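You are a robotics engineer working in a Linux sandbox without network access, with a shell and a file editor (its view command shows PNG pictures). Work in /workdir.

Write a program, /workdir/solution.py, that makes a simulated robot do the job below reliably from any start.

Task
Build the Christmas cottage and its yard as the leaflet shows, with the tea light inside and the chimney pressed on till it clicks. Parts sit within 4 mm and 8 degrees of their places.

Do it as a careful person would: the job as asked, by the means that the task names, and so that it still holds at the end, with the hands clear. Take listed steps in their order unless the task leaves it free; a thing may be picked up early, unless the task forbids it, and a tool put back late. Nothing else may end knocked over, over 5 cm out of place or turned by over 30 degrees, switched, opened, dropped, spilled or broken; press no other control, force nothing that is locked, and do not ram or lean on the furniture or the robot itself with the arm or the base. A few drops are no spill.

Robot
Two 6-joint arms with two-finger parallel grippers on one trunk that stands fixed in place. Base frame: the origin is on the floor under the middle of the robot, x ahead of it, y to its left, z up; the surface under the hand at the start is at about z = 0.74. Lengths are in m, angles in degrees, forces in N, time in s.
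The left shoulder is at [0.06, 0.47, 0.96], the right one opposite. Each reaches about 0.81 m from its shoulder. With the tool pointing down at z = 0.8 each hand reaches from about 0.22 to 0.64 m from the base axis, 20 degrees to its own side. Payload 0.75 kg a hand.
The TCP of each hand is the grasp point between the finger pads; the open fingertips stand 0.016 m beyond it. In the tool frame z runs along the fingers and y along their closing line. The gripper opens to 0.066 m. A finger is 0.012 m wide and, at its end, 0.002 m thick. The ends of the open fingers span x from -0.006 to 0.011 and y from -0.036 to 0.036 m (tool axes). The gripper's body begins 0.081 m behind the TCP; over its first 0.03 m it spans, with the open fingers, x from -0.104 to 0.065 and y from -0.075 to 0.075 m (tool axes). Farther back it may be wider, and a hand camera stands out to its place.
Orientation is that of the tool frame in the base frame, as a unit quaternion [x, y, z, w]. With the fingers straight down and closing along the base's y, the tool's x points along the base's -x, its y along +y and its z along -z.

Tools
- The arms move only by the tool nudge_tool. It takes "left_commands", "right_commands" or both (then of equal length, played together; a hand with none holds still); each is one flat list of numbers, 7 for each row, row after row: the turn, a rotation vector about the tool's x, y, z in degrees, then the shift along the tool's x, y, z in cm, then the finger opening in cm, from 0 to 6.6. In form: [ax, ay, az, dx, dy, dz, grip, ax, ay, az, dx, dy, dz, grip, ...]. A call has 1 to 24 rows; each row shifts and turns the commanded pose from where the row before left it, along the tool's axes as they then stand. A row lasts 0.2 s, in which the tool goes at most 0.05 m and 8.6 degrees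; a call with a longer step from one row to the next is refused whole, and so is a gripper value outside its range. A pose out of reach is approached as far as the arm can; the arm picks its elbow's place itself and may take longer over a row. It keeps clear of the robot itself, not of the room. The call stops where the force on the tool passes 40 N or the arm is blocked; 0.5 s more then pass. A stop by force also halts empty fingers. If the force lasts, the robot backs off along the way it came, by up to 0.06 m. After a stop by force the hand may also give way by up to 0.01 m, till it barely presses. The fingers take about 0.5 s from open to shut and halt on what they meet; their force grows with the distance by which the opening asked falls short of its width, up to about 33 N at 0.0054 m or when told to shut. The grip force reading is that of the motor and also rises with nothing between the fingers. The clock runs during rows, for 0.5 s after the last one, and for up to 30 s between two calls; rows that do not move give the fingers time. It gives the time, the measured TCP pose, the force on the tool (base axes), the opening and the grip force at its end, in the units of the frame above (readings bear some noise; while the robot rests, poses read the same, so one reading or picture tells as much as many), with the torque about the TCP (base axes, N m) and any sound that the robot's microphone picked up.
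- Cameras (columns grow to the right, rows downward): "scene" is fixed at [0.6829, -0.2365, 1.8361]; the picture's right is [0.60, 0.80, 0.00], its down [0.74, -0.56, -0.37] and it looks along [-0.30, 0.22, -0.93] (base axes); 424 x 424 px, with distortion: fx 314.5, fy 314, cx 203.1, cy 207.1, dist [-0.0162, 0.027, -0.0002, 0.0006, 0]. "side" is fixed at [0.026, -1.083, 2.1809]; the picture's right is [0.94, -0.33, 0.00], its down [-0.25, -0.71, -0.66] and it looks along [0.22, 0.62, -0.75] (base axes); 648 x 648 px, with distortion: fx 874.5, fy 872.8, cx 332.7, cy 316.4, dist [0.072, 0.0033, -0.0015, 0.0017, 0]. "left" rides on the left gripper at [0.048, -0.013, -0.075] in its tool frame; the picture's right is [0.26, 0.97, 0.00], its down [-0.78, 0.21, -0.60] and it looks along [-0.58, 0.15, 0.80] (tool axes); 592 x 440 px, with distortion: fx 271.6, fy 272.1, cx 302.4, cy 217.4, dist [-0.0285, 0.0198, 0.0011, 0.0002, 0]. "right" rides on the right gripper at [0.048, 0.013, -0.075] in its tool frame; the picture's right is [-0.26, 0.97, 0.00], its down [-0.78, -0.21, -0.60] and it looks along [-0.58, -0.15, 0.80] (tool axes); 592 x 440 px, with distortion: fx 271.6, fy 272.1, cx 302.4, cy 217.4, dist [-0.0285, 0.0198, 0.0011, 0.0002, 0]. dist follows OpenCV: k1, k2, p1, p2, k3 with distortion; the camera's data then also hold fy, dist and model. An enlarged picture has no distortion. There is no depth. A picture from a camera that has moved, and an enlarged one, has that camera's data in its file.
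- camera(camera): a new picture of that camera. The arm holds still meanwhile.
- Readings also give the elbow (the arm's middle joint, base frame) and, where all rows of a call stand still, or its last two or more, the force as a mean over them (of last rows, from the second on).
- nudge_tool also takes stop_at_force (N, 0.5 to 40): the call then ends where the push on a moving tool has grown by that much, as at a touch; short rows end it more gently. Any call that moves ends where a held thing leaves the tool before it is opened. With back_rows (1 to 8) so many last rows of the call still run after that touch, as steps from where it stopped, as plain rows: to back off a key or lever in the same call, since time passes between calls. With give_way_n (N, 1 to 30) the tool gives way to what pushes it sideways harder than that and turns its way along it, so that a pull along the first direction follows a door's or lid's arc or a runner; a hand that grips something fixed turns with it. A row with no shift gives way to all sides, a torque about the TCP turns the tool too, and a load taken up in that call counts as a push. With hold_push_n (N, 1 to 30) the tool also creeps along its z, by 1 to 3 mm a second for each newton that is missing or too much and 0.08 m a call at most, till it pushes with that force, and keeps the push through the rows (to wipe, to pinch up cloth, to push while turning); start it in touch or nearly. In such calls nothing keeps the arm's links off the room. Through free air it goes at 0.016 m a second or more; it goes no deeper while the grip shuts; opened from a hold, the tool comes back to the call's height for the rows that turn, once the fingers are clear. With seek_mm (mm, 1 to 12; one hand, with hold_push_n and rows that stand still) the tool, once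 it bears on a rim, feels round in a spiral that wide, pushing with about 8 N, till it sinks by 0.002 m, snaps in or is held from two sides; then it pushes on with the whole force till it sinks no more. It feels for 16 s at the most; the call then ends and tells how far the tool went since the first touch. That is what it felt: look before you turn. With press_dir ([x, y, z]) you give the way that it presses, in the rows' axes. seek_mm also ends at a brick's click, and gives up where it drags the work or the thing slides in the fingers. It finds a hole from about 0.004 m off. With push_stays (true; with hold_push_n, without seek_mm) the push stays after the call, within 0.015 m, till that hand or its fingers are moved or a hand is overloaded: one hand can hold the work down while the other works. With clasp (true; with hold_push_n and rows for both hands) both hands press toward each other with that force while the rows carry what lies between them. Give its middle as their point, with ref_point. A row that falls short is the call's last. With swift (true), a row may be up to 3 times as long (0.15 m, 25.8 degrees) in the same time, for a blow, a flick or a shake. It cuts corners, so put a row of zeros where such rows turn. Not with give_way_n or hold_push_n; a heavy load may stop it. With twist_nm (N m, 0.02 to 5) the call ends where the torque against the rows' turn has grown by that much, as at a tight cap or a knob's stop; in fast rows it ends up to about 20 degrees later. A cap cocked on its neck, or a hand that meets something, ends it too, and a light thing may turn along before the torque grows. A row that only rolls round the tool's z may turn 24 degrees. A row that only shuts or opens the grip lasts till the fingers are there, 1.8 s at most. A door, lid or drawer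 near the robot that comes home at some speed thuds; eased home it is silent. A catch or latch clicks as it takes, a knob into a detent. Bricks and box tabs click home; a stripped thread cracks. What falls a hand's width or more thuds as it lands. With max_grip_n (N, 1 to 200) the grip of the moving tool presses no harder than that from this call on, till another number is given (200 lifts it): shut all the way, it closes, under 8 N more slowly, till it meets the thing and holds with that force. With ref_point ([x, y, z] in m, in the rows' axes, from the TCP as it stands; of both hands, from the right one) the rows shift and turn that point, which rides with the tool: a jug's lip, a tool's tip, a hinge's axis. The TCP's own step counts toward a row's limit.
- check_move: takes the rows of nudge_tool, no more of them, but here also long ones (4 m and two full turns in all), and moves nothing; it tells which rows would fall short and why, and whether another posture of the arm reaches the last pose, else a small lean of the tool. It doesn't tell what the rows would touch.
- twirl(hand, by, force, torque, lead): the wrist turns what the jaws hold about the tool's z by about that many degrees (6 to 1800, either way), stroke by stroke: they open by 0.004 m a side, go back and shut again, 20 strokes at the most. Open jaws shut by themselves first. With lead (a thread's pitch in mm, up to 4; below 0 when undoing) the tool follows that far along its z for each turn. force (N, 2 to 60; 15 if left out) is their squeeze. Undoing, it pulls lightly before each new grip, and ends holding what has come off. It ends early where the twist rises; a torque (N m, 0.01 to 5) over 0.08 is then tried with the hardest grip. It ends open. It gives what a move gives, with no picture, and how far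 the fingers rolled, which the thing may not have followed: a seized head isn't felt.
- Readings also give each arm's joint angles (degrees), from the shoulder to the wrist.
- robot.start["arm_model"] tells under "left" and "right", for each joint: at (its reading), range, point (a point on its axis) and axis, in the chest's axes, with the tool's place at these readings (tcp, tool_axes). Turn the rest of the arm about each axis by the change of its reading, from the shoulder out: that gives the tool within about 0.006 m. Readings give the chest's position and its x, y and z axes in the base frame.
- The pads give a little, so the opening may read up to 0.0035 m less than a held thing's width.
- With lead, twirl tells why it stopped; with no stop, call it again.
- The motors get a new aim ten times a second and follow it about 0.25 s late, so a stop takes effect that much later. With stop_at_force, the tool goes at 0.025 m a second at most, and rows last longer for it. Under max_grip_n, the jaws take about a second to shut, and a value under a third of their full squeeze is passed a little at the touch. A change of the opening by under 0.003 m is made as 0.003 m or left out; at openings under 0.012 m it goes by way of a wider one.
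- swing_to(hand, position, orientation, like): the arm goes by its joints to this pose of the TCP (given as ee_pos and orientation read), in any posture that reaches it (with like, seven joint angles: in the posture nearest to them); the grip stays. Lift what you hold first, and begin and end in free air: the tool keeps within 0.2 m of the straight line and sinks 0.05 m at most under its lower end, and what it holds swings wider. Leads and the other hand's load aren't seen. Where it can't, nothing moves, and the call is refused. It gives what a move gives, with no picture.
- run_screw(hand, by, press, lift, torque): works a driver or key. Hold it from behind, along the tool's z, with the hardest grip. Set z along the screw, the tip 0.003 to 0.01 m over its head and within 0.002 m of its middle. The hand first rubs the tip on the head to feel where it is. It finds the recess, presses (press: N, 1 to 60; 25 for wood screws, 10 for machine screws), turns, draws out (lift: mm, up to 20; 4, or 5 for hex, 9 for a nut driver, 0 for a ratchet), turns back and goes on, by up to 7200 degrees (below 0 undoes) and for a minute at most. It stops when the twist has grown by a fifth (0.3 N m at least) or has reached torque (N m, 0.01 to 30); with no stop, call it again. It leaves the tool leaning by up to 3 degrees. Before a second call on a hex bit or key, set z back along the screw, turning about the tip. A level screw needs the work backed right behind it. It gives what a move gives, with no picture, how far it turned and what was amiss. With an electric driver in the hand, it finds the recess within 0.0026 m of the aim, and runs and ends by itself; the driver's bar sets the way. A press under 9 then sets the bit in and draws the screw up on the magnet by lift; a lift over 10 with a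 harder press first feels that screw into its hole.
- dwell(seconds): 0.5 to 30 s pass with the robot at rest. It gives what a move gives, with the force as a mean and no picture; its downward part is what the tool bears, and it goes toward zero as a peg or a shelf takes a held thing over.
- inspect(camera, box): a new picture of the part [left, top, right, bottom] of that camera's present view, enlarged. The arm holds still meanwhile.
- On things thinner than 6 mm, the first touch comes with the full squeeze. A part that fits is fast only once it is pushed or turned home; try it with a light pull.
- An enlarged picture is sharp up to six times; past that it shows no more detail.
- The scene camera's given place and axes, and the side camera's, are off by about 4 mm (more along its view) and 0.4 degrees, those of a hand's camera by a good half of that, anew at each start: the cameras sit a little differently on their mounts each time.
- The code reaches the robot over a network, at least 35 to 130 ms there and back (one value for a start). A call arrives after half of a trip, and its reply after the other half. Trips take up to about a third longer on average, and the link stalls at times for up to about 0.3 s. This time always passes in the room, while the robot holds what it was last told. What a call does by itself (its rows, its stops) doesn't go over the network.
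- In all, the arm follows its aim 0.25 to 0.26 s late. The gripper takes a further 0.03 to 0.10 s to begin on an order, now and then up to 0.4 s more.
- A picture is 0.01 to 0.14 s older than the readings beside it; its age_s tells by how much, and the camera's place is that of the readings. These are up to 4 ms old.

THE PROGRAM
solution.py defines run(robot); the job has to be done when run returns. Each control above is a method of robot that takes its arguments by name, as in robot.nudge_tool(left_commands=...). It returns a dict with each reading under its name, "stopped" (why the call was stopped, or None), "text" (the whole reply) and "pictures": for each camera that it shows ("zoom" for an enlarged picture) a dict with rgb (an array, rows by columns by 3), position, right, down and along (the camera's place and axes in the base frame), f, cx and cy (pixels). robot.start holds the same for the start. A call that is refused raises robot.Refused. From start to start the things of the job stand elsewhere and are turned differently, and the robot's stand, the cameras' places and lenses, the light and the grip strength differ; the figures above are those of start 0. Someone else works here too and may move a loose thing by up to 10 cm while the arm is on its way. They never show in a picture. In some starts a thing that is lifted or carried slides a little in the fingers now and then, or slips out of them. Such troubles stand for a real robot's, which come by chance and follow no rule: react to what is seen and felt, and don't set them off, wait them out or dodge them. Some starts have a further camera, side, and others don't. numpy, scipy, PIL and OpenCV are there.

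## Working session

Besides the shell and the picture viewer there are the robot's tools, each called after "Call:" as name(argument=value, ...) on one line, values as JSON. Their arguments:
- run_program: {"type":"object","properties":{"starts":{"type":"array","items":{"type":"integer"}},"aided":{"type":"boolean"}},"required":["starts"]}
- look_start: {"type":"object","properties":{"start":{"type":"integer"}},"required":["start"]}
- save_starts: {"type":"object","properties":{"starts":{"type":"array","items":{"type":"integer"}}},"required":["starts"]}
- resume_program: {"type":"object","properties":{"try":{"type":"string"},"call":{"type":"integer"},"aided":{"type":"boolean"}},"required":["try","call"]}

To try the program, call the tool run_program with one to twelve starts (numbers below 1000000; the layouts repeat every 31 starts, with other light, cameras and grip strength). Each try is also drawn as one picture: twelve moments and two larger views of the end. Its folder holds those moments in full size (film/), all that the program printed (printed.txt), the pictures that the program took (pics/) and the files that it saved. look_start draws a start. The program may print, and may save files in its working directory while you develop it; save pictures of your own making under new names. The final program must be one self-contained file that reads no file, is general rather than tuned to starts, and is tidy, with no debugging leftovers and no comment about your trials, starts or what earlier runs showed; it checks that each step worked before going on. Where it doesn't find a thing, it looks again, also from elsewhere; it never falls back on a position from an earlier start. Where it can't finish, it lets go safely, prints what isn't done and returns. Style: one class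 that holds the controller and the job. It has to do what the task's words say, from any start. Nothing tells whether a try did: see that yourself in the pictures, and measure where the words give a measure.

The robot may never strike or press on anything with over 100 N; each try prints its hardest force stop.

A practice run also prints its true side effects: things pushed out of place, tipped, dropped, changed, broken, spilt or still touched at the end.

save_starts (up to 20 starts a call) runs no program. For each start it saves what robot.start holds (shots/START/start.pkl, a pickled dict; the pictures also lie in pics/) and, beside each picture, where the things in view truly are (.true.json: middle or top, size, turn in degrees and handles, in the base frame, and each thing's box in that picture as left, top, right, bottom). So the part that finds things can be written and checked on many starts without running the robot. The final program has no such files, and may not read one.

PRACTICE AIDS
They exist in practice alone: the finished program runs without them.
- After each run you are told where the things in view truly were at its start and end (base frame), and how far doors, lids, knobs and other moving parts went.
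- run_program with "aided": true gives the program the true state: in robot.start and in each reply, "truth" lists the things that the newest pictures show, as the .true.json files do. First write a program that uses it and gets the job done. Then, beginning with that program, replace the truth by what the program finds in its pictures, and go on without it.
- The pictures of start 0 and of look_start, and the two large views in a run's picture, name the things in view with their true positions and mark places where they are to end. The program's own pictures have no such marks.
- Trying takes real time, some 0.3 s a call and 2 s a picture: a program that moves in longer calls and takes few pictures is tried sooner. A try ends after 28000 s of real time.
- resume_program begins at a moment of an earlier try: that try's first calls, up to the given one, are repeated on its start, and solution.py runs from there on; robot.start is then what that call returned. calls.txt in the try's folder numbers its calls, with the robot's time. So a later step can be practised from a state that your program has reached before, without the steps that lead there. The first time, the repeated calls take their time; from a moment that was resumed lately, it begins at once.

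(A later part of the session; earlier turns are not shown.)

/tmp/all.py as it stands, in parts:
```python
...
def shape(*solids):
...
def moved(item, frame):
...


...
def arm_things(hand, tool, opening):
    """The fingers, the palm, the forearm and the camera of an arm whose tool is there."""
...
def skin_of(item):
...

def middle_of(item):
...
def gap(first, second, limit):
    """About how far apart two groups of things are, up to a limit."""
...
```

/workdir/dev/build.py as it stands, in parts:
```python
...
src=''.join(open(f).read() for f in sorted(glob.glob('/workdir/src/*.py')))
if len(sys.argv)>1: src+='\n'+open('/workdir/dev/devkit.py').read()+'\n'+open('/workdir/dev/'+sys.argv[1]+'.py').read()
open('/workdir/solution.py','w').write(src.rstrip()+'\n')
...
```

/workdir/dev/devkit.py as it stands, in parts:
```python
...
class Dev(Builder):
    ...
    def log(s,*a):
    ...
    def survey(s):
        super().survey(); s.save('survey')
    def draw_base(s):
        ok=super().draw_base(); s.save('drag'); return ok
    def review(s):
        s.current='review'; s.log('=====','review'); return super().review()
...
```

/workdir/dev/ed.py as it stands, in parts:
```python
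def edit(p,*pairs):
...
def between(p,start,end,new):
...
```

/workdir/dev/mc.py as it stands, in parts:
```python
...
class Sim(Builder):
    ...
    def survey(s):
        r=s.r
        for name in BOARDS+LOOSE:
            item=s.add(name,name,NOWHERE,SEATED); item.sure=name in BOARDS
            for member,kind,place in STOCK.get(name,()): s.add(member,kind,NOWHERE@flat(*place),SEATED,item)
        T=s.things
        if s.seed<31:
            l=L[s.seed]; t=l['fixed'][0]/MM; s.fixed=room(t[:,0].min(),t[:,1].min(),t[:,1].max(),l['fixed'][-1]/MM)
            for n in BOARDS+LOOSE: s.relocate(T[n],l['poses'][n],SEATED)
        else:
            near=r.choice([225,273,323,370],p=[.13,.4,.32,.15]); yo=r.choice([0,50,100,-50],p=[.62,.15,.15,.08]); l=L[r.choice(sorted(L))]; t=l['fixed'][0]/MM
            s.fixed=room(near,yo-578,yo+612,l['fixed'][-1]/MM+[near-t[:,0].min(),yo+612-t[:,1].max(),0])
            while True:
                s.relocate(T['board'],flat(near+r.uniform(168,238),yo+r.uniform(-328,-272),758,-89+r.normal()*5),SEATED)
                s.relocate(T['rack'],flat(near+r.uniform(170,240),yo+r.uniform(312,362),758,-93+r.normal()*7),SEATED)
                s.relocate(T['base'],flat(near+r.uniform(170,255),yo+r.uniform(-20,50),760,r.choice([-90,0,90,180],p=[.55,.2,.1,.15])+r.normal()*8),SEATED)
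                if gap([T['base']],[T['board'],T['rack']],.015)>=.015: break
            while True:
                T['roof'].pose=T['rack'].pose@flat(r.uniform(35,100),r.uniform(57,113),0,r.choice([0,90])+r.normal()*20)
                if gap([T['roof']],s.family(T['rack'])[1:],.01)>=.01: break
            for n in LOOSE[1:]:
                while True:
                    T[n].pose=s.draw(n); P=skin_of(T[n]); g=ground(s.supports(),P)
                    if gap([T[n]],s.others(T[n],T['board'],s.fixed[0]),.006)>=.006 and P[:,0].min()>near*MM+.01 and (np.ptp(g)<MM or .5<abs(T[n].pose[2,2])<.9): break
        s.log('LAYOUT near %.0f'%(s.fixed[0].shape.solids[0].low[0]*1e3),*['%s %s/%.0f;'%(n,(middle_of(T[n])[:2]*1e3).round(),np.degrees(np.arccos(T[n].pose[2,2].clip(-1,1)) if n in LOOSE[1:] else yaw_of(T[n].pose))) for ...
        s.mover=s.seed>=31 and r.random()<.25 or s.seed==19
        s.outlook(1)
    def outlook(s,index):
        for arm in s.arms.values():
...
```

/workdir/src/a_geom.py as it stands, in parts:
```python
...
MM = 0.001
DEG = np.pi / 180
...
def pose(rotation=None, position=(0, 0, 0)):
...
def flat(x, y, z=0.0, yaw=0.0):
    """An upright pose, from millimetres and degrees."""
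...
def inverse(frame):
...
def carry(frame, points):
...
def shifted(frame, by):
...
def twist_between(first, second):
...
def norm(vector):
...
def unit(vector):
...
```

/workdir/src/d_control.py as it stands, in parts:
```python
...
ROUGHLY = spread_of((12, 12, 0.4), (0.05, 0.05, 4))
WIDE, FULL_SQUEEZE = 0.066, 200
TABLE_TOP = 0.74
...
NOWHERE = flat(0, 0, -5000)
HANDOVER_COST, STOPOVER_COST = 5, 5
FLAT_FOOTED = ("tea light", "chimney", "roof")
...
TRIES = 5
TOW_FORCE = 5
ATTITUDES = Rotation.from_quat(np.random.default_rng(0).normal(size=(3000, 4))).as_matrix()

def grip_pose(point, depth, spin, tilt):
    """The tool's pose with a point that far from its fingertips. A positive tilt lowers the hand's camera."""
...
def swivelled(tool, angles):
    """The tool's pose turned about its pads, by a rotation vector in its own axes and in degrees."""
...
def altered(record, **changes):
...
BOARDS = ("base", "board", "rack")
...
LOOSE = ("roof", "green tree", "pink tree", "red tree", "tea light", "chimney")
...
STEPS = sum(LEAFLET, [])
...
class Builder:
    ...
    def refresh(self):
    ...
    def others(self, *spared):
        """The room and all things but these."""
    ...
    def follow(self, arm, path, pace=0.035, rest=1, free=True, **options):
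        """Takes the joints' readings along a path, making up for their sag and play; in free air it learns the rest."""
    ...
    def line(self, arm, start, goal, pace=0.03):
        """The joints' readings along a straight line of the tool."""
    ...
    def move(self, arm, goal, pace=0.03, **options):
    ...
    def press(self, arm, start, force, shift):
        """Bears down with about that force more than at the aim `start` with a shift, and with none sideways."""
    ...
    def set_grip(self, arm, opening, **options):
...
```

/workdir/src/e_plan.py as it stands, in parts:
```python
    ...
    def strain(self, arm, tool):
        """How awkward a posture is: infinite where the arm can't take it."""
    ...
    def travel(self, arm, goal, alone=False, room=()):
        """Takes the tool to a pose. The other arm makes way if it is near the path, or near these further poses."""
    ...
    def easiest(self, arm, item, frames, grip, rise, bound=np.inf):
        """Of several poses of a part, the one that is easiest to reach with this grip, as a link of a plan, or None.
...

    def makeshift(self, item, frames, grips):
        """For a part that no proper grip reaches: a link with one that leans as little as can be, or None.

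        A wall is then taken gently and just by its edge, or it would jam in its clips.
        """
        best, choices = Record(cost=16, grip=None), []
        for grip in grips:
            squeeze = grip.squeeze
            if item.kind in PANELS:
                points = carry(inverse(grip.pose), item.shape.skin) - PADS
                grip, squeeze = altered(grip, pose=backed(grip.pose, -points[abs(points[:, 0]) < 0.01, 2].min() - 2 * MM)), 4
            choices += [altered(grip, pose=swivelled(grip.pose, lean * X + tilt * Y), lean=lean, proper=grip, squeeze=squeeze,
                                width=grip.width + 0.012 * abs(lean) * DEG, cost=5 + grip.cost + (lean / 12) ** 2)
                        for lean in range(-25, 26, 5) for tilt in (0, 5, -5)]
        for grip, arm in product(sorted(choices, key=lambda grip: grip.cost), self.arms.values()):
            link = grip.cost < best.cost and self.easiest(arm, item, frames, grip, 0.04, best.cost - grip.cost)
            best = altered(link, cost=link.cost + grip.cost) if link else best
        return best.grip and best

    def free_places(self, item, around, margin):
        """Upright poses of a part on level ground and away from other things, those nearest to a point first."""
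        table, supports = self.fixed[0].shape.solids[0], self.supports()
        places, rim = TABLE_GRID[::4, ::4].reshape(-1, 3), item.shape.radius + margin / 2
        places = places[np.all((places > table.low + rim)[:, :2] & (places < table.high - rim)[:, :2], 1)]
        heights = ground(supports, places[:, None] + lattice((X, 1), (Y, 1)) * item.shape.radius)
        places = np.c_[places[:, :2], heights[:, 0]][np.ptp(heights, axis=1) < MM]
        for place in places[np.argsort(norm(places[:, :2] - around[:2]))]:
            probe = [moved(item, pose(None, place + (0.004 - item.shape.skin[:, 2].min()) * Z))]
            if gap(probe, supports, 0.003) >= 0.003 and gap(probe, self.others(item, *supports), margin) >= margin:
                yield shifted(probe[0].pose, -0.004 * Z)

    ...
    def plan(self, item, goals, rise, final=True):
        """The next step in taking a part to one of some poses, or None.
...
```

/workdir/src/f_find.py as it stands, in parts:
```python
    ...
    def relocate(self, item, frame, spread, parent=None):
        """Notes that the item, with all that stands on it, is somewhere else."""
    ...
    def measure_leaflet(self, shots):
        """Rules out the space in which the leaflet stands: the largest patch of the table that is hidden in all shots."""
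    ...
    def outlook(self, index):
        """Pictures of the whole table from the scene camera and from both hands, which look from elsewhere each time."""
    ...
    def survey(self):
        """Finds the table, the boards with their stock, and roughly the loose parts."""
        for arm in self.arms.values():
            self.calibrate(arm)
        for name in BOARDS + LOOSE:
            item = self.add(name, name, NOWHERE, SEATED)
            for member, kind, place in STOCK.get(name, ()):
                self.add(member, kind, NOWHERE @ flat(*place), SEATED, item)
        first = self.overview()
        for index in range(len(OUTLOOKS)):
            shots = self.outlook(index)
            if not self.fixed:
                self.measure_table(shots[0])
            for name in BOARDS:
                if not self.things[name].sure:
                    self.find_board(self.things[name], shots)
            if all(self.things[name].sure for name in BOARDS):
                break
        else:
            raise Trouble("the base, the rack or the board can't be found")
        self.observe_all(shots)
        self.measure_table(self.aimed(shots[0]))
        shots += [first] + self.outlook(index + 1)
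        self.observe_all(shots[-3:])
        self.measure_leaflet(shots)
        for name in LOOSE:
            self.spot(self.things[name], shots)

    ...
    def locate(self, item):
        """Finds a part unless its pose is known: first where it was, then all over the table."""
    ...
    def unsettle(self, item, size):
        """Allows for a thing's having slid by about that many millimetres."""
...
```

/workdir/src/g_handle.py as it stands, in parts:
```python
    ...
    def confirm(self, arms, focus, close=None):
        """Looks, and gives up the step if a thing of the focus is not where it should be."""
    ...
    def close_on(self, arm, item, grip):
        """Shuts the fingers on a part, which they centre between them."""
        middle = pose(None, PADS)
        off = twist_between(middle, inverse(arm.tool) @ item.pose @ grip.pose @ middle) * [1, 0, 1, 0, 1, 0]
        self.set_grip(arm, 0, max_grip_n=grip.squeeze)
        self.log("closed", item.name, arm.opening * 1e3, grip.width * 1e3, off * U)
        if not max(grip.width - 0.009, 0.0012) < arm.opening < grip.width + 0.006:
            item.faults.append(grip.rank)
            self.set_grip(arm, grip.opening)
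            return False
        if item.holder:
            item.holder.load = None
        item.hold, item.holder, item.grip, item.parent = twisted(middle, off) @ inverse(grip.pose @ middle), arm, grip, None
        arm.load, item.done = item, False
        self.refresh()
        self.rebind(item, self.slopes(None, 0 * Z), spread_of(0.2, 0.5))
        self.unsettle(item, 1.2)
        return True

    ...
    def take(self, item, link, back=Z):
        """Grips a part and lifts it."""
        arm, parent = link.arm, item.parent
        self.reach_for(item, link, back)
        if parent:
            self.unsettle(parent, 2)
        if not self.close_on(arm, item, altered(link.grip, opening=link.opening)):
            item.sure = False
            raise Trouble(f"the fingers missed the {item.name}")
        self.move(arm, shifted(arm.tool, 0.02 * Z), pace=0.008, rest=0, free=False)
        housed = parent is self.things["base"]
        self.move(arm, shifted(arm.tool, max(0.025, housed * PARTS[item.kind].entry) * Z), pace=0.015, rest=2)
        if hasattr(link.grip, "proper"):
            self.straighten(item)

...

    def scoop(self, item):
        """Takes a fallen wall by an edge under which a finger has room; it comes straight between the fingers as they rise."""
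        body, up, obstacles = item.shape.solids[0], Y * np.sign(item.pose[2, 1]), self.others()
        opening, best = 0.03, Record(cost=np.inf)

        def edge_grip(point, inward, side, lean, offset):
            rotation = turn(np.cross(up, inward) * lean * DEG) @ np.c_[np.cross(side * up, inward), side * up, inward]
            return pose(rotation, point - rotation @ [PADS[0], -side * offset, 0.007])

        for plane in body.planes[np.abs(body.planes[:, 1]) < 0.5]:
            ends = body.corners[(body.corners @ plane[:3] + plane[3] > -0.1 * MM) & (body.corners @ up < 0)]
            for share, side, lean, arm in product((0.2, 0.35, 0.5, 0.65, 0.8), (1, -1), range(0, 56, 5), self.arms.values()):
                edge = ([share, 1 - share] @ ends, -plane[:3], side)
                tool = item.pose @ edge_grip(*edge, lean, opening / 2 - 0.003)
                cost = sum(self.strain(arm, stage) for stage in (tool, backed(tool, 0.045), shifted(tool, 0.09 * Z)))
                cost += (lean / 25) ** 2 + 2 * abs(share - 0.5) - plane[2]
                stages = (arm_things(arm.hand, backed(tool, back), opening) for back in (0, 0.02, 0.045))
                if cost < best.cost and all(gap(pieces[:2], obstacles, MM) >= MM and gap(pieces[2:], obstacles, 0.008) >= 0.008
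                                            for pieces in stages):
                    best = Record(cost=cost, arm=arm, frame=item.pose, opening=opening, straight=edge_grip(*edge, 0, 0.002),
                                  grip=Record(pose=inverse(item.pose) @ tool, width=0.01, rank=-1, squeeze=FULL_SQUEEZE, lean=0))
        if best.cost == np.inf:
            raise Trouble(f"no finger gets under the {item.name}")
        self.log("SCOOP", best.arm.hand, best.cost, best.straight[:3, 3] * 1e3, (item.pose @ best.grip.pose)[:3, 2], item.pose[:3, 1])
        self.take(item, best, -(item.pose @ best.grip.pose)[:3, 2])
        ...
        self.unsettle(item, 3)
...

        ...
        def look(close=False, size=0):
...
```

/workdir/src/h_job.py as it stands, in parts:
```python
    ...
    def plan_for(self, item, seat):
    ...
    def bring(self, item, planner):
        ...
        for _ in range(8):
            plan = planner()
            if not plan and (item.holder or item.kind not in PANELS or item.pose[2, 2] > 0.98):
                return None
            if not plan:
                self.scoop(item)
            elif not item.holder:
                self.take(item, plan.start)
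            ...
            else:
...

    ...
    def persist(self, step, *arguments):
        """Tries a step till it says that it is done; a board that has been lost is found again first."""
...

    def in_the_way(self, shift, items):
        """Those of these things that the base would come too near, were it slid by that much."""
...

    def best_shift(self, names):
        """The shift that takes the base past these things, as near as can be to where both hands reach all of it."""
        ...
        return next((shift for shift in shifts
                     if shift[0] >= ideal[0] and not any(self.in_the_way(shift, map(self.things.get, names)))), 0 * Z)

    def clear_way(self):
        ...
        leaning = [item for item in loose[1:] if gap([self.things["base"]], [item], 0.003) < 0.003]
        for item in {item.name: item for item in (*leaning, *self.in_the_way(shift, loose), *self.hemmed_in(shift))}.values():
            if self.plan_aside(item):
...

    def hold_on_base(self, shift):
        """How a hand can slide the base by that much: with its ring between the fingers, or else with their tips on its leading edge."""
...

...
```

Call:
run_program(starts=[29,60,91], aided=true)

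```text
start 29: the program ran to its end; ended at 127 s after 64 calls; force stops 0; side effects: cottage gable1 is still touched; picture: runs/034_start29/film.png
truly, at the start (base frame, m): snowy yard base middle [0.593, 0.016, 0.752], turned -83.0 degrees; grooved corner post middle [0.502, 0.459, 0.785], turned -89.0 degrees; grooved corner post middle [0.503, 0.393, 0.785], turned -89.0 degrees; grooved corner post middle [0.504, 0.327, 0.785], turned -89.0 degrees; grooved corner post middle [0.504, 0.261, 0.785], turned -89.0 degrees; door wall middle [0.563, 0.425, 0.793], turned -89.0 degrees; window wall middle [0.564, 0.295, 0.793], turned -89.0 degrees; gable wall middle [0.622, 0.445, 0.812], turned -89.0 degrees; gable wall middle [0.697, 0.446, 0.812], turned -89.0 degrees; battery tea light middle [0.627, -0.334, 0.776], turned -81.0 degrees; cottage roof middle [0.677, 0.298, 0.794], turned 108.0 degrees; picket fence middle [0.462, -0.371, 0.77], turned -94.0 degrees; picket fence middle [0.517, -0.375, 0.77], turned -94.0 degrees; green brush tree middle [0.728, -0.286, 0.798], turned -42.0 degrees; pink brush tree middle [0.795, -0.369, 0.753], turned -70.0 degrees; red brush tree middle [0.795, -0.449, 0.754], turned 95.0 degrees
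truly, at the end (base frame, m): snowy yard base middle [0.469, 0.042, 0.752], turned -82.0 degrees; grooved corner post middle [0.502, 0.459, 0.785], turned -89.0 degrees; grooved corner post middle [0.503, 0.393, 0.785], turned -89.0 degrees; grooved corner post middle [0.504, 0.327, 0.785], turned -89.0 degrees; grooved corner post middle [0.504, 0.261, 0.785], turned -89.0 degrees; door wall middle [0.563, 0.425, 0.793], turned -89.0 degrees; window wall middle [0.564, 0.295, 0.793], turned -89.0 degrees; gable wall middle [0.622, 0.445, 0.812], turned -89.0 degrees; gable wall middle [0.716, 0.447, 0.861], turned -84.0 degrees; battery tea light middle [0.627, -0.334, 0.776], turned -81.0 degrees; cottage roof middle [0.677, 0.298, 0.794], turned 108.0 degrees; picket fence middle [0.462, -0.371, 0.77], turned -94.0 degrees; picket fence middle [0.517, -0.375, 0.77], turned -94.0 degrees; green brush tree middle [0.728, -0.286, 0.798], turned -42.0 degrees; pink brush tree middle [0.795, -0.369, 0.753], turned -70.0 degrees; red brush tree middle [0.795, -0.449, 0.754], turned 95.0 degrees

start 60: the program ran to its end; ended at 110 s after 48 calls; force stops 0; side effects: none; picture: runs/034_start60/film.png
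truly, at the start (base frame, m): snowy yard base middle [0.593, 0.016, 0.752], turned -83.0 degrees; grooved corner post middle [0.502, 0.459, 0.785], turned -89.0 degrees; grooved corner post middle [0.503, 0.393, 0.785], turned -89.0 degrees; grooved corner post middle [0.504, 0.327, 0.785], turned -89.0 degrees; grooved corner post middle [0.504, 0.261, 0.785], turned -89.0 degrees; door wall middle [0.563, 0.425, 0.793], turned -89.0 degrees; window wall middle [0.564, 0.295, 0.793], turned -89.0 degrees; gable wall middle [0.622, 0.445, 0.812], turned -89.0 degrees; gable wall middle [0.697, 0.446, 0.812], turned -89.0 degrees; battery tea light middle [0.627, -0.334, 0.776], turned -81.0 degrees; cottage roof middle [0.677, 0.298, 0.794], turned 108.0 degrees; picket fence middle [0.462, -0.371, 0.77], turned -94.0 degrees; picket fence middle [0.517, -0.375, 0.77], turned -94.0 degrees; green brush tree middle [0.728, -0.286, 0.798], turned -42.0 degrees; pink brush tree middle [0.795, -0.369, 0.753], turned -70.0 degrees; red brush tree middle [0.795, -0.449, 0.754], turned 95.0 degrees
truly, at the end (base frame, m): snowy yard base middle [0.468, 0.041, 0.752], turned -83.0 degrees; grooved corner post middle [0.502, 0.459, 0.785], turned -89.0 degrees; grooved corner post middle [0.503, 0.393, 0.785], turned -89.0 degrees; grooved corner post middle [0.504, 0.327, 0.785], turned -89.0 degrees; grooved corner post middle [0.504, 0.261, 0.785], turned -89.0 degrees; door wall middle [0.563, 0.425, 0.793], turned -89.0 degrees; window wall middle [0.564, 0.295, 0.793], turned -89.0 degrees; gable wall middle [0.622, 0.445, 0.812], turned -89.0 degrees; gable wall middle [0.742, 0.42, 0.763], turned -51.0 degrees; battery tea light middle [0.627, -0.334, 0.776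], turned -81.0 degrees; cottage roof middle [0.677, 0.297, 0.794], turned 108.0 degrees; picket fence middle [0.462, -0.371, 0.77], turned -94.0 degrees; picket fence middle [0.517, -0.375, 0.77], turned -94.0 degrees; green brush tree middle [0.728, -0.286, 0.798], turned -42.0 degrees; pink brush tree middle [0.795, -0.369, 0.753], turned -70.0 degrees; red brush tree middle [0.795, -0.449, 0.754], turned 95.0 degrees
EXC

start 91: the program ran to its end; ended at 125 s after 58 calls; force stops 0; side effects: none; picture: runs/034_start91/film.png
truly, at the start (base frame, m): snowy yard base middle [0.593, 0.016, 0.752], turned -83.0 degrees; grooved corner post middle [0.502, 0.459, 0.785], turned -89.0 degrees; grooved corner post middle [0.503, 0.393, 0.785], turned -89.0 degrees; grooved corner post middle [0.504, 0.327, 0.785], turned -89.0 degrees; grooved corner post middle [0.504, 0.261, 0.785], turned -89.0 degrees; door wall middle [0.563, 0.425, 0.793], turned -89.0 degrees; window wall middle [0.564, 0.295, 0.793], turned -89.0 degrees; gable wall middle [0.622, 0.445, 0.812], turned -89.0 degrees; gable wall middle [0.697, 0.446, 0.812], turned -89.0 degrees; battery tea light middle [0.627, -0.334, 0.776], turned -81.0 degrees; cottage roof middle [0.677, 0.298, 0.794], turned 108.0 degrees; picket fence middle [0.462, -0.371, 0.77], turned -94.0 degrees; picket fence middle [0.517, -0.375, 0.77], turned -94.0 degrees; green brush tree middle [0.728, -0.286, 0.798], turned -42.0 degrees; pink brush tree middle [0.795, -0.369, 0.753], turned -70.0 degrees; red brush tree middle [0.795, -0.449, 0.754], turned 95.0 degrees
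truly, at the end (base frame, m): snowy yard base middle [0.474, 0.043, 0.752], turned -81.0 degrees; grooved corner post middle [0.502, 0.459, 0.785], turned -89.0 degrees; grooved corner post middle [0.503, 0.393, 0.785], turned -89.0 degrees; grooved corner post middle [0.504, 0.327, 0.785], turned -89.0 degrees; grooved corner post middle [0.504, 0.261, 0.785], turned -89.0 degrees; door wall middle [0.563, 0.425, 0.793], turned -89.0 degrees; window wall middle [0.564, 0.295, 0.793], turned -89.0 degrees; gable wall middle [0.622, 0.445, 0.812], turned -89.0 degrees; gable wall middle [0.677, 0.45, 0.771], turned -93.0 degrees; battery tea light middle [0.627, -0.334, 0.776], turned -81.0 degrees; cottage roof middle [0.677, 0.298, 0.794], turned 108.0 degrees; picket fence middle [0.462, -0.371, 0.77], turned -94.0 degrees; picket fence middle [0.517, -0.375, 0.77], turned -94.0 degrees; green brush tree middle [0.728, -0.286, 0.798], turned -42.0 degrees; pink brush tree middle [0.795, -0.369, 0.753], turned -70.0 degrees; red brush tree middle [0.795, -0.449, 0.754], turned 95.0 degrees
EXC
```

```bash
cd /workdir; for s in 29 60 91; do echo "--- $s"; sed -n '/force/,$p' runs/034_start$s/log.txt | grep -v '^  ' | cut -c1-170 | head -30; done; cat /tmp/mc_a.txt
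```

```text
--- 29
[19 32s] force 3
[19 32s] drag [0.59 0.02 0.76] [-0.13  0.02  0.  ]
[22 69s]   see#17 l sur 1.1 base:243/276(1.9) boar:29/29(2.4) 
[26 74s] ring 46.40
[27 78s]   reply ['stopped in row 10 (left hand): the held thing left the tool; the commanded pose is now the measured one'] [-2.3, 0.6, 3.7] [-0.4, -0.5, -0.2]
[27 78s] stroke [-62.79  11.39   0.  ] [-63.97  12.85  -0.26   0.26  -0.12   0.21]
[30 81s]   see#18 l sur 3.2 ~base:99/185(38.6) boar:76/76(0.8) 
[30 81s]   seek#19 base 0.66>0.90 -> [ 5.16  0.54 -0.12 -0.    0.04  0.05]
[30 81s]   see#20 l sur 0.1 base:174/191(0.2) 
[30 81s] drag [0.57 0.03 0.76] [-0.1   0.01  0.  ]
[32 86s]   see#21 l sur 0.7 base:220/264(0.4) boar:46/46(0.5) 
[36 91s] ring 46.40
[37 93s] stroke [-51.09   5.48   0.  ] [-52.03  11.43  -0.09   0.06  -0.84   0.36]
[40 96s]   see#22 l sur 0.7 base:186/215(3.6) boar:75/77(0.8) snow:11/23(0.8) 
[40 96s] drag [0.52 0.04 0.76] [-0.05  0.    0.  ]
[42 99s]   see#23 l sur 0.6 base:279/323(0.5) boar:76/80(0.6) !snowman:0.45
[46 104s] ring 46.40
[47 107s] stroke [-53.11   1.76   0.  ] [-55.55   6.82   0.38  -0.03  -0.81   0.46]
[50 110s]   see#24 l sur 0.6 base:220/251(2.7) boar:95/97(0.8) !snowman:0.37
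[50 110s] drag [0.47 0.04 0.76] [ 0. -0.  0.]
[50 110s] PLAN gable 2 0.3s makeshift left 15/r0 lean -20 8.57
[53 115s]   see#25 l sur 1.1 rack:37/37(1.6) 
[59 122s] closed gable 2 5.70 8.19 [ 0.71 -0.    0.87  0.    0.01 -0.  ]
[64 127s]   see#26 l sur 1.0 rack:21/26(0.2) gabl2:171/173(5.0) 
[64 127s] FETCH gable 2 -20 [ 1.93 -0.11  3.49  1.76  4.91  1.11] 2.70
[64 127s] rack [608.95 361.22 758.05]
--- 60
[19 33s] force 5
[19 33s] drag [0.59 0.02 0.76] [-0.13  0.02  0.  ]
[22 70s]   see#17 l sur 1.3 base:234/267(2.6) boar:26/26(2.6) 
[26 75s] ring 46.50
[27 78s] stroke [-62.71  11.27   0.  ] [-62.54  16.68  -0.41  -0.24  -0.43   0.39]
[30 81s]   see#18 l sur 0.7 base:159/186(4.1) boar:70/70(0.5) 
[30 81s] drag [0.53 0.03 0.76] [-0.07  0.01  0.  ]
[32 84s]   see#19 l sur 0.8 base:250/296(0.7) boar:55/58(0.8) 
[36 90s] ring 46.50
[37 93s] stroke [-66.53   8.28   0.  ] [-67.77  12.88   0.12  -0.28  -0.61   0.43]
[40 96s]   see#20 l sur 0.7 base:212/242(4.1) boar:72/74(0.5) !snowman:0.41
[40 96s] drag [0.47 0.04 0.76] [-0. -0.  0.]
[40 96s] PLAN gable 2 0.3s makeshift left 15/r0 lean -20 8.56
[43 101s]   see#21 l sur 1.6 rack:55/55(2.6) 
[47 107s] closed gable 2 7.10 8.19 [-0.23  0.    0.18 -0.    0.1  -0.  ]
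[48 110s]   reply ['stopped in row 7 (left hand): the held thing left the tool; the commanded pose is now the measured one'] [-4.4, -1.1, -0.9] [-0.3, 0.0, 0.2]
Traceback (most recent call last):
<run_path>.Trouble: the gable 2 slipped out of the fingers
--- 91
[19 33s] force 8
[19 33s] drag [0.59 0.02 0.76] [-0.12  0.02  0.  ]
[22 70s]   see#17 l sur 1.4 base:240/267(4.0) boar:21/21(4.8) 
[26 75s] ring 46.50
[27 78s]   reply ['stopped in row 10 (left hand): the held thing left the tool; the commanded pose is now the measured one'] [-2.5, 1.8, 3.1] [-1.9, -1.3, -1.0]
[27 78s] stroke [-61.94  10.89   0.  ] [-63.67  11.88  -0.33   0.01  -0.45   0.31]
[30 81s]   see#18 l sur 3.2 ~base:95/186(39.6) boar:71/72(0.7) 
[30 81s] drag [0.56 0.03 0.76] [-0.1   0.01  0.  ]
[32 85s]   see#19 l sur 3.0 base:241/283(4.5) boar:45/46(1.8) 
[36 90s] ring 46.50
[37 93s] stroke [-47.98   5.27   0.  ] [-49.3   11.07   0.42  -0.04  -0.91   0.36]
[40 96s]   see#20 l sur 0.9 base:194/223(4.2) boar:68/71(1.0) 
[40 96s] drag [0.52 0.04 0.76] [-0.05  0.    0.  ]
[42 99s]   see#21 l sur 0.7 base:284/327(0.6) boar:69/74(0.6) !snowman:0.45
[46 104s] ring 46.50
[47 107s] stroke [-51.7    2.23   0.  ] [-53.07   7.75   0.22   0.03  -0.47   0.12]
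[50 110s]   see#22 l sur 0.4 base:213/241(1.8) boar:87/90(0.2) !snowman:0.43
[50 110s] drag [0.47 0.04 0.76] [ 0. -0.  0.]
[50 110s] PLAN gable 2 0.2s makeshift left 20/r0 lean -15 8.52
[53 115s]   see#23 l sur 1.6 rack:127/127(2.3) 
[57 122s] closed gable 2 6.00 7.14 [-1.41  0.    0.08 -0.   -0.    0.  ]
[58 124s]   reply ['stopped in row 6 (left hand): the held thing left the tool; the commanded pose is now the measured one'] [9.4, 0.5, 1.4] [-0.8, -1.0, -1.7]
Traceback (most recent call last):
<run_path>.Trouble: the gable 2 slipped out of the fingers
106 ok 156s n=559 h:tea ; h:gree; h:lamp; h:fenc*2
```

```bash
cd /workdir && python - <<'E'
import sys; sys.path.insert(0,'dev')
from ed import *
between('src/e_plan.py','    def makeshift(','    def free_places(','''    def makeshift(self, item, frames, grips):
        """For a part that no proper grip reaches: a link with one that leans as little as can be, or None.

        What stands in a hole or in clips bears little of that.
        """
        best, most = Record(cost=16, grip=None), 5 if skin_of(item)[:, 2].min() < TABLE_TOP + 0.012 < item.pose[2, 3] or item.parent else 25
        grips = [altered(grip, pose=swivelled(grip.pose, lean * X + tilt * Y), lean=lean, cost=MAKESHIFT_COST + grip.cost + (lean / 12) ** 2)
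                 for grip, lean, tilt in product(grips, range(-most, most + 1, 5), (0, 5, -5))]
        for grip, arm in product(sorted(grips, key=lambda grip: grip.cost), self.arms.values()):
            link = grip.cost < best.cost and self.easiest(arm, item, frames, grip, 0.04, best.cost - grip.cost)
            best = altered(link, cost=link.cost + grip.cost) if link else best
        return best.grip and best

''')
edit('src/e_plan.py',("5 if skin_of(item)[:, 2].min() < TABLE_TOP + 0.012 < item.pose[2, 3] or item.parent else 25","5 if item.parent else 25"))
edit('src/d_control.py',("HANDOVER_COST, STOPOVER_COST = 5, 5","HANDOVER_COST, STOPOVER_COST, MAKESHIFT_COST = 5, 5, 5"))
between('src/g_handle.py','        if hasattr(link.grip, "proper"):','    def scoop(','''        if link.grip.lean:                                    # the fingers may or may not have pressed the part straight
            item.hold = inverse(swivelled(inverse(item.hold), -X * link.grip.lean / 2))
            self.refresh()
            self.unsettle(item, 4)
            self.look([arm], [item], skin_of(item))
            self.log("FETCH", item.name, link.grip.lean, twist_between(np.eye(4), inverse(item.grip.pose) @ inverse(item.hold)) * U, arm.opening * 1e3)

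''')
edit('src/g_handle.py',("< arm.opening < grip.width + 0.006:","< arm.opening < grip.width + 0.006 + 0.012 * abs(grip.lean) * DEG:"))
between('src/h_job.py','    def hold_on_base(','    def review(','''    def hold_on(self, board, shift):
        """How a hand can slide a board by that much: by the base's ring, or with the fingertips on its leading half."""
        def free(hold):
            stages = [arm_things(hold.arm.hand, shifted(hold.tool, share * shift), hold.opening) for share in (0, 0.5, 1)]
            return (gap(stages[0], borne, 0.008) >= 0.008 and gap(stages[0][2:], [board], 0.008) >= 0.008
                    and gap(sum(stages, []), self.others(board, self.fixed[0], *borne), 0.01) >= 0.01)

        way, borne = unit(shift), self.borne_by(board)
        spots = [(shifted(board.pose, share * way / np.abs(way @ board.pose[:3, :2] / (board.shape.highs[0, :2] - 0.02)).max()), 0.016, 5 - share)
                 for share in (1, 0.6, 0.2, 0)]
        spots += [(shifted(board.pose @ flat(0, 35), -0.003 * way), WIDE, RING_COST)] * (board.name == "base")
        holds = [Record(arm=arm, tool=tool, opening=opening, cost=cost + self.strain(arm, tool) + self.strain(arm, shifted(tool, shift))
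                        + self.strain(arm, shifted(tool, 0.05 * Z)) / 10
                        + ((tilt - 15) / 15) ** 2 + 3 * (opening == WIDE) * norm(np.cross(tool[:3, 1], way)) ** 2)
                 for arm, (frame, opening, cost), spin, tilt in product(self.arms.values(), spots, range(0, 360, 15), (0, 8, 15, 30, 38, 45))
                 for tool in [frame @ grip_pose(Z * 5 * MM * np.sin(tilt * DEG), 0, spin, tilt)] if not arm.load]
        return next((hold for hold in sorted(holds, key=lambda hold: hold.cost) if hold.cost < np.inf and free(hold)), None)

    def slide(self, board, whole):
        """Slides a board by one stroke of a shift; tells whether a hand could get at it."""
        self.log("drag", board.name, board.pose[:3, 3] * 1e3, whole * 1e3)
        for stroke in (0.07, 0.03):
            shift = whole / np.ceil(norm(whole) / stroke)
            if hold := self.hold_on(board, shift):
                break
        else:
            return False
        arm, within, by_ring = hold.arm, inverse(board.pose) @ hold.tool, hold.opening == WIDE
        arm.grip = hold.opening
        self.travel(arm, shifted(hold.tool, 0.05 * Z), room=[hold.tool, shifted(hold.tool, shift)])
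        self.confirm([arm], [board])
        for height, pace in ((0.015, 0.015), (0.005, 0.01), (-0.001, 0.005)):
            self.move(arm, shifted(board.pose @ within, height * Z), pace, free=height > 0)
        if by_ring:
            self.set_grip(arm, 0, max_grip_n=FULL_SQUEEZE)
        else:
            self.press(arm, arm.aim, TOW_FORCE, 0 * Z)
            self.log("TOW", arm.hand, hold.cost, hold.tool[:3, 2], within[:3, 3] * 1e3)
        for item in self.borne_by(board):
            item.parent = item.parent or board
        for item in map(self.things.get, LOOSE):
            item.sure &= item.done or gap([board], [item], 0.012) >= 0.012
        start = arm.tool
        goal = shifted(start, -(0.003 if by_ring else TOW_FORCE / 460) * Z)
        for _ in range(2):                                    # the second pull makes up for the arm's giving way
            rest = shift - (arm.tool - start)[:3, 3] * [1, 1, 0]
            if arm.opening > hold.opening - 0.026:
                self.follow(arm, self.line(arm, goal, goal := shifted(goal, rest), 0.01), 0.012, free=False)
                self.log("stroke", shift * 1e3, twist_between(start, arm.tool) * U)
        self.relocate(board, shifted(board.pose, (arm.tool - start)[:3, 3] * [1, 1, 0]), ROUGHLY)
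        self.set_grip(arm, hold.opening)
        self.move(arm, shifted(arm.tool, 0.05 * Z), rest=2)
        self.confirm([arm], [board])
        return True

    def draw_base(self, slack=0.025):
        """Slides the base a stroke toward where both hands reach all of it; tells whether there is no more to do."""
        shift = self.best_shift(BOARDS[1:] + LOOSE)
        return norm(shift) < slack or not self.slide(self.things["base"], shift)

    def draw_rack(self):
        """Slides the rack a stroke nearer, but never far from its place; tells whether there is no more to do."""
        rack = self.things["rack"]
        shift = (rack.home - 0.04 * X - rack.pose[:3, 3]) * [1, 1, 0]
        return norm(shift) < 0.007 or any(self.in_the_way(rack, shift, BOARDS[:2] + LOOSE)) or not self.slide(rack, shift)

''')
between('src/h_job.py','    def in_the_way(','    def best_shift(','''    def borne_by(self, board):
        """The things that stand on a board, or lie well within its edges."""
        return [item for item in self.things.values() if item is not board and not item.holder and (
            item.parent is board or np.all(np.abs(carry(inverse(board.pose), middle_of(item)))[:2] < board.shape.highs[0, :2] - 0.02))]

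    def in_the_way(self, board, shift, names):
        """Those of these things that a board would come too near, were it slid by that much."""
        swept, borne = [moved(board, shifted(board.pose, share * shift)) for share in (1, 0.75, 0.5, 0.25)], self.borne_by(board)
        return (item for item in self.others(*borne) if item.name in names
                and gap(swept, [item], 0.012) < np.clip(gap([board], [item], 0.012) - 2 * MM, -5 * MM, 0.01))

''')
edit('src/h_job.py',("self.in_the_way(shift, map(self.things.get, names))","self.in_the_way(base, shift, names)"),
("*self.in_the_way(shift, loose)",'*self.in_the_way(self.things["base"], shift, LOOSE)'),
('''            plan = planner()
''','''            plan = planner()
            racked = any(item is other for other in self.borne_by(self.things["rack"]))
            if racked and (not plan or plan.start.cost > MAKESHIFT_COST) and not self.draw_rack():
                self.locate(item)
                continue
'''))
edit('src/f_find.py',('''        self.measure_leaflet(shots)
''','''        self.measure_leaflet(shots)
        self.things["rack"].home = self.things["rack"].pose[:3, 3]
'''))
edit('src/d_control.py',("TOW_FORCE = 5\n","TOW_FORCE, RING_COST = 5, 0\n"))
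edit('dev/devkit.py',("def draw_base(s):\n        ok=super().draw_base()","def draw_base(s,*a):\n        ok=super().draw_base(*a)"))
edit('dev/mc.py',("        s.outlook(1)\n","        s.outlook(1); T['rack'].home=T['rack'].pose[:3,3]\n"))
E
cat > dev/exp22.py <<'E'
CAP=700
def body(b):
    global TOW_FORCE,RING_COST
    b.survey(); RING_COST=100
    TOW_FORCE={'29':3,'60':5,'91':8}[os.getcwd().split('start')[-1]] if 'start' in os.getcwd() else 5
    b.log('force',TOW_FORCE)
    with suppress(Trouble): b.persist(b.draw_base)
    with suppress(Trouble): b.persist(b.draw_rack)
    it=b.things['gable 2']; p=b.plan_for(it,b.things['base'].pose@STEPS[6][2]); b.take(it,p.start); b.log('rack',b.things['rack'].pose[:3,3]*1e3,b.things['rack'].home*1e3)
E
python dev/build.py exp22; cat /tmp/mc_a.txt; cd dev;  export OMP_NUM_THREADS=1 OPENBLAS_NUM_THREADS=1; python mc.py [29]; grep -A8 "= gable 2" /tmp/mc/29.txt
```

```text
106 ok 156s n=559 h:tea ; h:gree; h:lamp; h:fenc*2
107 ok 71s n=524 moved; T:moved; F:tea light; h:tea ; h:chim; h:gree
29 ok 73s n=561 T:left*2; F:gable 2; h:chim; h:gree; h:pink; h:red *2
[192] ===== gable 2
[192] PLAN gable 2 0.1s none
[192] drag rack [611.77 360.73 758.04] [-40.   0.   0.]
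[198] TOW left 4.00 [ 0.   -0.26 -0.97] [  -2.51 -120.     18.48]
[199] stroke [-40.   0.   0.] [-40.    -0.   -10.87  -0.    -0.    -0.  ]
[200] stroke [-40.   0.   0.] [-40.     0.   -10.87  -0.     0.    -0.  ]
[203] PLAN gable 2 0.1s makeshift left 15/r0 lean -5 6.51
[212] FETCH gable 2 -5 [ 0.    0.35  0.01  2.5  -0.   -0.  ] 4.00
[212] PLAN gable 2 0.0s start left 15/r0 0.00 end left 15/r0 0.16  = 5.4
```

Call:
run_program(starts=[29,60,91], aided=true)

```text
start 29: the program ran to its end; ended at 234 s after 119 calls; force stops 0; side effects: none; picture: runs/035_start29/film.png
truly, at the start (base frame, m): snowy yard base middle [0.593, 0.016, 0.752], turned -83.0 degrees; grooved corner post middle [0.502, 0.459, 0.785], turned -89.0 degrees; grooved corner post middle [0.503, 0.393, 0.785], turned -89.0 degrees; grooved corner post middle [0.504, 0.327, 0.785], turned -89.0 degrees; grooved corner post middle [0.504, 0.261, 0.785], turned -89.0 degrees; door wall middle [0.563, 0.425, 0.793], turned -89.0 degrees; window wall middle [0.564, 0.295, 0.793], turned -89.0 degrees; gable wall middle [0.622, 0.445, 0.812], turned -89.0 degrees; gable wall middle [0.697, 0.446, 0.812], turned -89.0 degrees; battery tea light middle [0.627, -0.334, 0.776], turned -81.0 degrees; cottage roof middle [0.677, 0.298, 0.794], turned 108.0 degrees; picket fence middle [0.462, -0.371, 0.77], turned -94.0 degrees; picket fence middle [0.517, -0.375, 0.77], turned -94.0 degrees; green brush tree middle [0.728, -0.286, 0.798], turned -42.0 degrees; pink brush tree middle [0.795, -0.369, 0.753], turned -70.0 degrees; red brush tree middle [0.795, -0.449, 0.754], turned 95.0 degrees
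truly, at the end (base frame, m): snowy yard base middle [0.59, 0.017, 0.752], turned -83.0 degrees; grooved corner post middle [0.502, 0.459, 0.785], turned -89.0 degrees; grooved corner post middle [0.503, 0.393, 0.785], turned -89.0 degrees; grooved corner post middle [0.504, 0.327, 0.785], turned -89.0 degrees; grooved corner post middle [0.504, 0.261, 0.785], turned -89.0 degrees; door wall middle [0.563, 0.425, 0.793], turned -89.0 degrees; window wall middle [0.564, 0.295, 0.793], turned -89.0 degrees; gable wall middle [0.622, 0.445, 0.812], turned -89.0 degrees; gable wall middle [0.697, 0.446, 0.812], turned -89.0 degrees; battery tea light middle [0.627, -0.334, 0.776], turned -81.0 degrees; cottage roof middle [0.677, 0.298, 0.794], turned 108.0 degrees; picket fence middle [0.462, -0.371, 0.77], turned -94.0 degrees; picket fence middle [0.517, -0.375, 0.77], turned -94.0 degrees; green brush tree middle [0.728, -0.286, 0.798], turned -42.0 degrees; pink brush tree middle [0.795, -0.369, 0.753], turned -70.0 degrees; red brush tree middle [0.795, -0.449, 0.754], turned 95.0 degrees
EXC

start 60: the program ran to its end; ended at 235 s after 119 calls; force stops 0; side effects: none; picture: runs/035_start60/film.png
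truly, at the start (base frame, m): snowy yard base middle [0.593, 0.016, 0.752], turned -83.0 degrees; grooved corner post middle [0.502, 0.459, 0.785], turned -89.0 degrees; grooved corner post middle [0.503, 0.393, 0.785], turned -89.0 degrees; grooved corner post middle [0.504, 0.327, 0.785], turned -89.0 degrees; grooved corner post middle [0.504, 0.261, 0.785], turned -89.0 degrees; door wall middle [0.563, 0.425, 0.793], turned -89.0 degrees; window wall middle [0.564, 0.295, 0.793], turned -89.0 degrees; gable wall middle [0.622, 0.445, 0.812], turned -89.0 degrees; gable wall middle [0.697, 0.446, 0.812], turned -89.0 degrees; battery tea light middle [0.627, -0.334, 0.776], turned -81.0 degrees; cottage roof middle [0.677, 0.298, 0.794], turned 108.0 degrees; picket fence middle [0.462, -0.371, 0.77], turned -94.0 degrees; picket fence middle [0.517, -0.375, 0.77], turned -94.0 degrees; green brush tree middle [0.728, -0.286, 0.798], turned -42.0 degrees; pink brush tree middle [0.795, -0.369, 0.753], turned -70.0 degrees; red brush tree middle [0.795, -0.449, 0.754], turned 95.0 degrees
truly, at the end (base frame, m): snowy yard base middle [0.586, 0.018, 0.752], turned -83.0 degrees; grooved corner post middle [0.502, 0.459, 0.785], turned -89.0 degrees; grooved corner post middle [0.503, 0.393, 0.785], turned -89.0 degrees; grooved corner post middle [0.504, 0.327, 0.785], turned -89.0 degrees; grooved corner post middle [0.504, 0.261, 0.785], turned -89.0 degrees; door wall middle [0.563, 0.425, 0.793], turned -89.0 degrees; window wall middle [0.564, 0.295, 0.793], turned -89.0 degrees; gable wall middle [0.622, 0.445, 0.812], turned -89.0 degrees; gable wall middle [0.697, 0.446, 0.812], turned -89.0 degrees; battery tea light middle [0.627, -0.334, 0.776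], turned -81.0 degrees; cottage roof middle [0.677, 0.298, 0.794], turned 108.0 degrees; picket fence middle [0.462, -0.371, 0.77], turned -94.0 degrees; picket fence middle [0.517, -0.375, 0.77], turned -94.0 degrees; green brush tree middle [0.728, -0.286, 0.798], turned -42.0 degrees; pink brush tree middle [0.795, -0.369, 0.753], turned -70.0 degrees; red brush tree middle [0.795, -0.449, 0.754], turned 95.0 degrees
EXC

start 91: the program ran to its end; ended at 224 s after 111 calls; force stops 0; side effects: none; picture: runs/035_start91/film.png
truly, at the start (base frame, m): snowy yard base middle [0.593, 0.016, 0.752], turned -83.0 degrees; grooved corner post middle [0.502, 0.459, 0.785], turned -89.0 degrees; grooved corner post middle [0.503, 0.393, 0.785], turned -89.0 degrees; grooved corner post middle [0.504, 0.327, 0.785], turned -89.0 degrees; grooved corner post middle [0.504, 0.261, 0.785], turned -89.0 degrees; door wall middle [0.563, 0.425, 0.793], turned -89.0 degrees; window wall middle [0.564, 0.295, 0.793], turned -89.0 degrees; gable wall middle [0.622, 0.445, 0.812], turned -89.0 degrees; gable wall middle [0.697, 0.446, 0.812], turned -89.0 degrees; battery tea light middle [0.627, -0.334, 0.776], turned -81.0 degrees; cottage roof middle [0.677, 0.298, 0.794], turned 108.0 degrees; picket fence middle [0.462, -0.371, 0.77], turned -94.0 degrees; picket fence middle [0.517, -0.375, 0.77], turned -94.0 degrees; green brush tree middle [0.728, -0.286, 0.798], turned -42.0 degrees; pink brush tree middle [0.795, -0.369, 0.753], turned -70.0 degrees; red brush tree middle [0.795, -0.449, 0.754], turned 95.0 degrees
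truly, at the end (base frame, m): snowy yard base middle [0.58, 0.019, 0.752], turned -83.0 degrees; grooved corner post middle [0.502, 0.459, 0.785], turned -89.0 degrees; grooved corner post middle [0.503, 0.393, 0.785], turned -89.0 degrees; grooved corner post middle [0.504, 0.327, 0.785], turned -89.0 degrees; grooved corner post middle [0.504, 0.261, 0.785], turned -89.0 degrees; door wall middle [0.563, 0.425, 0.793], turned -89.0 degrees; window wall middle [0.564, 0.295, 0.793], turned -89.0 degrees; gable wall middle [0.622, 0.445, 0.812], turned -89.0 degrees; gable wall middle [0.697, 0.446, 0.812], turned -89.0 degrees; battery tea light middle [0.627, -0.334, 0.776], turned -81.0 degrees; cottage roof middle [0.677, 0.298, 0.794], turned 108.0 degrees; picket fence middle [0.462, -0.371, 0.77], turned -94.0 degrees; picket fence middle [0.517, -0.375, 0.77], turned -94.0 degrees; green brush tree middle [0.728, -0.286, 0.798], turned -42.0 degrees; pink brush tree middle [0.795, -0.369, 0.753], turned -70.0 degrees; red brush tree middle [0.795, -0.449, 0.754], turned 95.0 degrees
EXC
```

```bash
cd /workdir
for s in 29 91; do echo "--- $s"; sed -n '/force/,$p' runs/035_start$s/log.txt | grep 'drag\|TOW\|stroke' | cut -c1-130 | sed -n '1,5p;21,25p'; done; cat /tmp/mc_a.txt; ps aux | grep mc.py | head -3
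```

```text
--- 29
[19 33s] drag base [592.34  17.17 760.09] [-125.75   22.83    0.  ]
[26 75s] TOW left 4.07 [ 0.2  -0.16 -0.97] [-26.99 -83.06  18.5 ]
[27 77s] stroke [-62.88  11.42   0.  ] [-63.49  10.44  -6.65  -0.27  -0.48  -0.11]
[28 78s] stroke [-62.88  11.42   0.  ] [-63.7   11.23  -8.03  -0.08  -0.3   -0.22]
[39 94s] drag base [591.4   17.52 760.02] [-124.88   22.48    0.  ]
[119 233s] drag rack [610.49 361.53 758.04] [-38.63  -1.04  -0.  ]
--- 91
[19 34s] drag base [591.24  18.43 760.1 ] [-124.     21.57    0.  ]
[26 76s] TOW left 4.07 [ 0.21 -0.16 -0.97] [-26.86 -83.06  18.51]
[27 79s] stroke [-62.    10.78   0.  ] [-60.66   9.22 -15.99  -0.29  -0.21   0.04]
[28 80s] stroke [-62.    10.78   0.  ] [-62.05  10.71 -15.1   -0.32  -0.33   0.04]
[39 95s] drag base [588.04  19.41 760.04] [-120.93   20.59    0.  ]
[111 224s] drag rack [606.   363.02 758.02] [-37.42  -0.82   0.  ]
106 ok 156s n=559 h:tea ; h:gree; h:lamp; h:fenc*2
107 ok 71s n=524 moved; T:moved; F:tea light; h:tea ; h:chim; h:gree
108 ok 69s n=537 h:tea ; h:wind; h:fenc
109 FAIL red tree 159s n=443 moved; T:moved; h:gree; A:red tree*10; T:no grip gets hold of the red tree*10
agent     8508  0.0  0.0   4320  2692 ?        S    13:41   0:00 grep mc.py
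```

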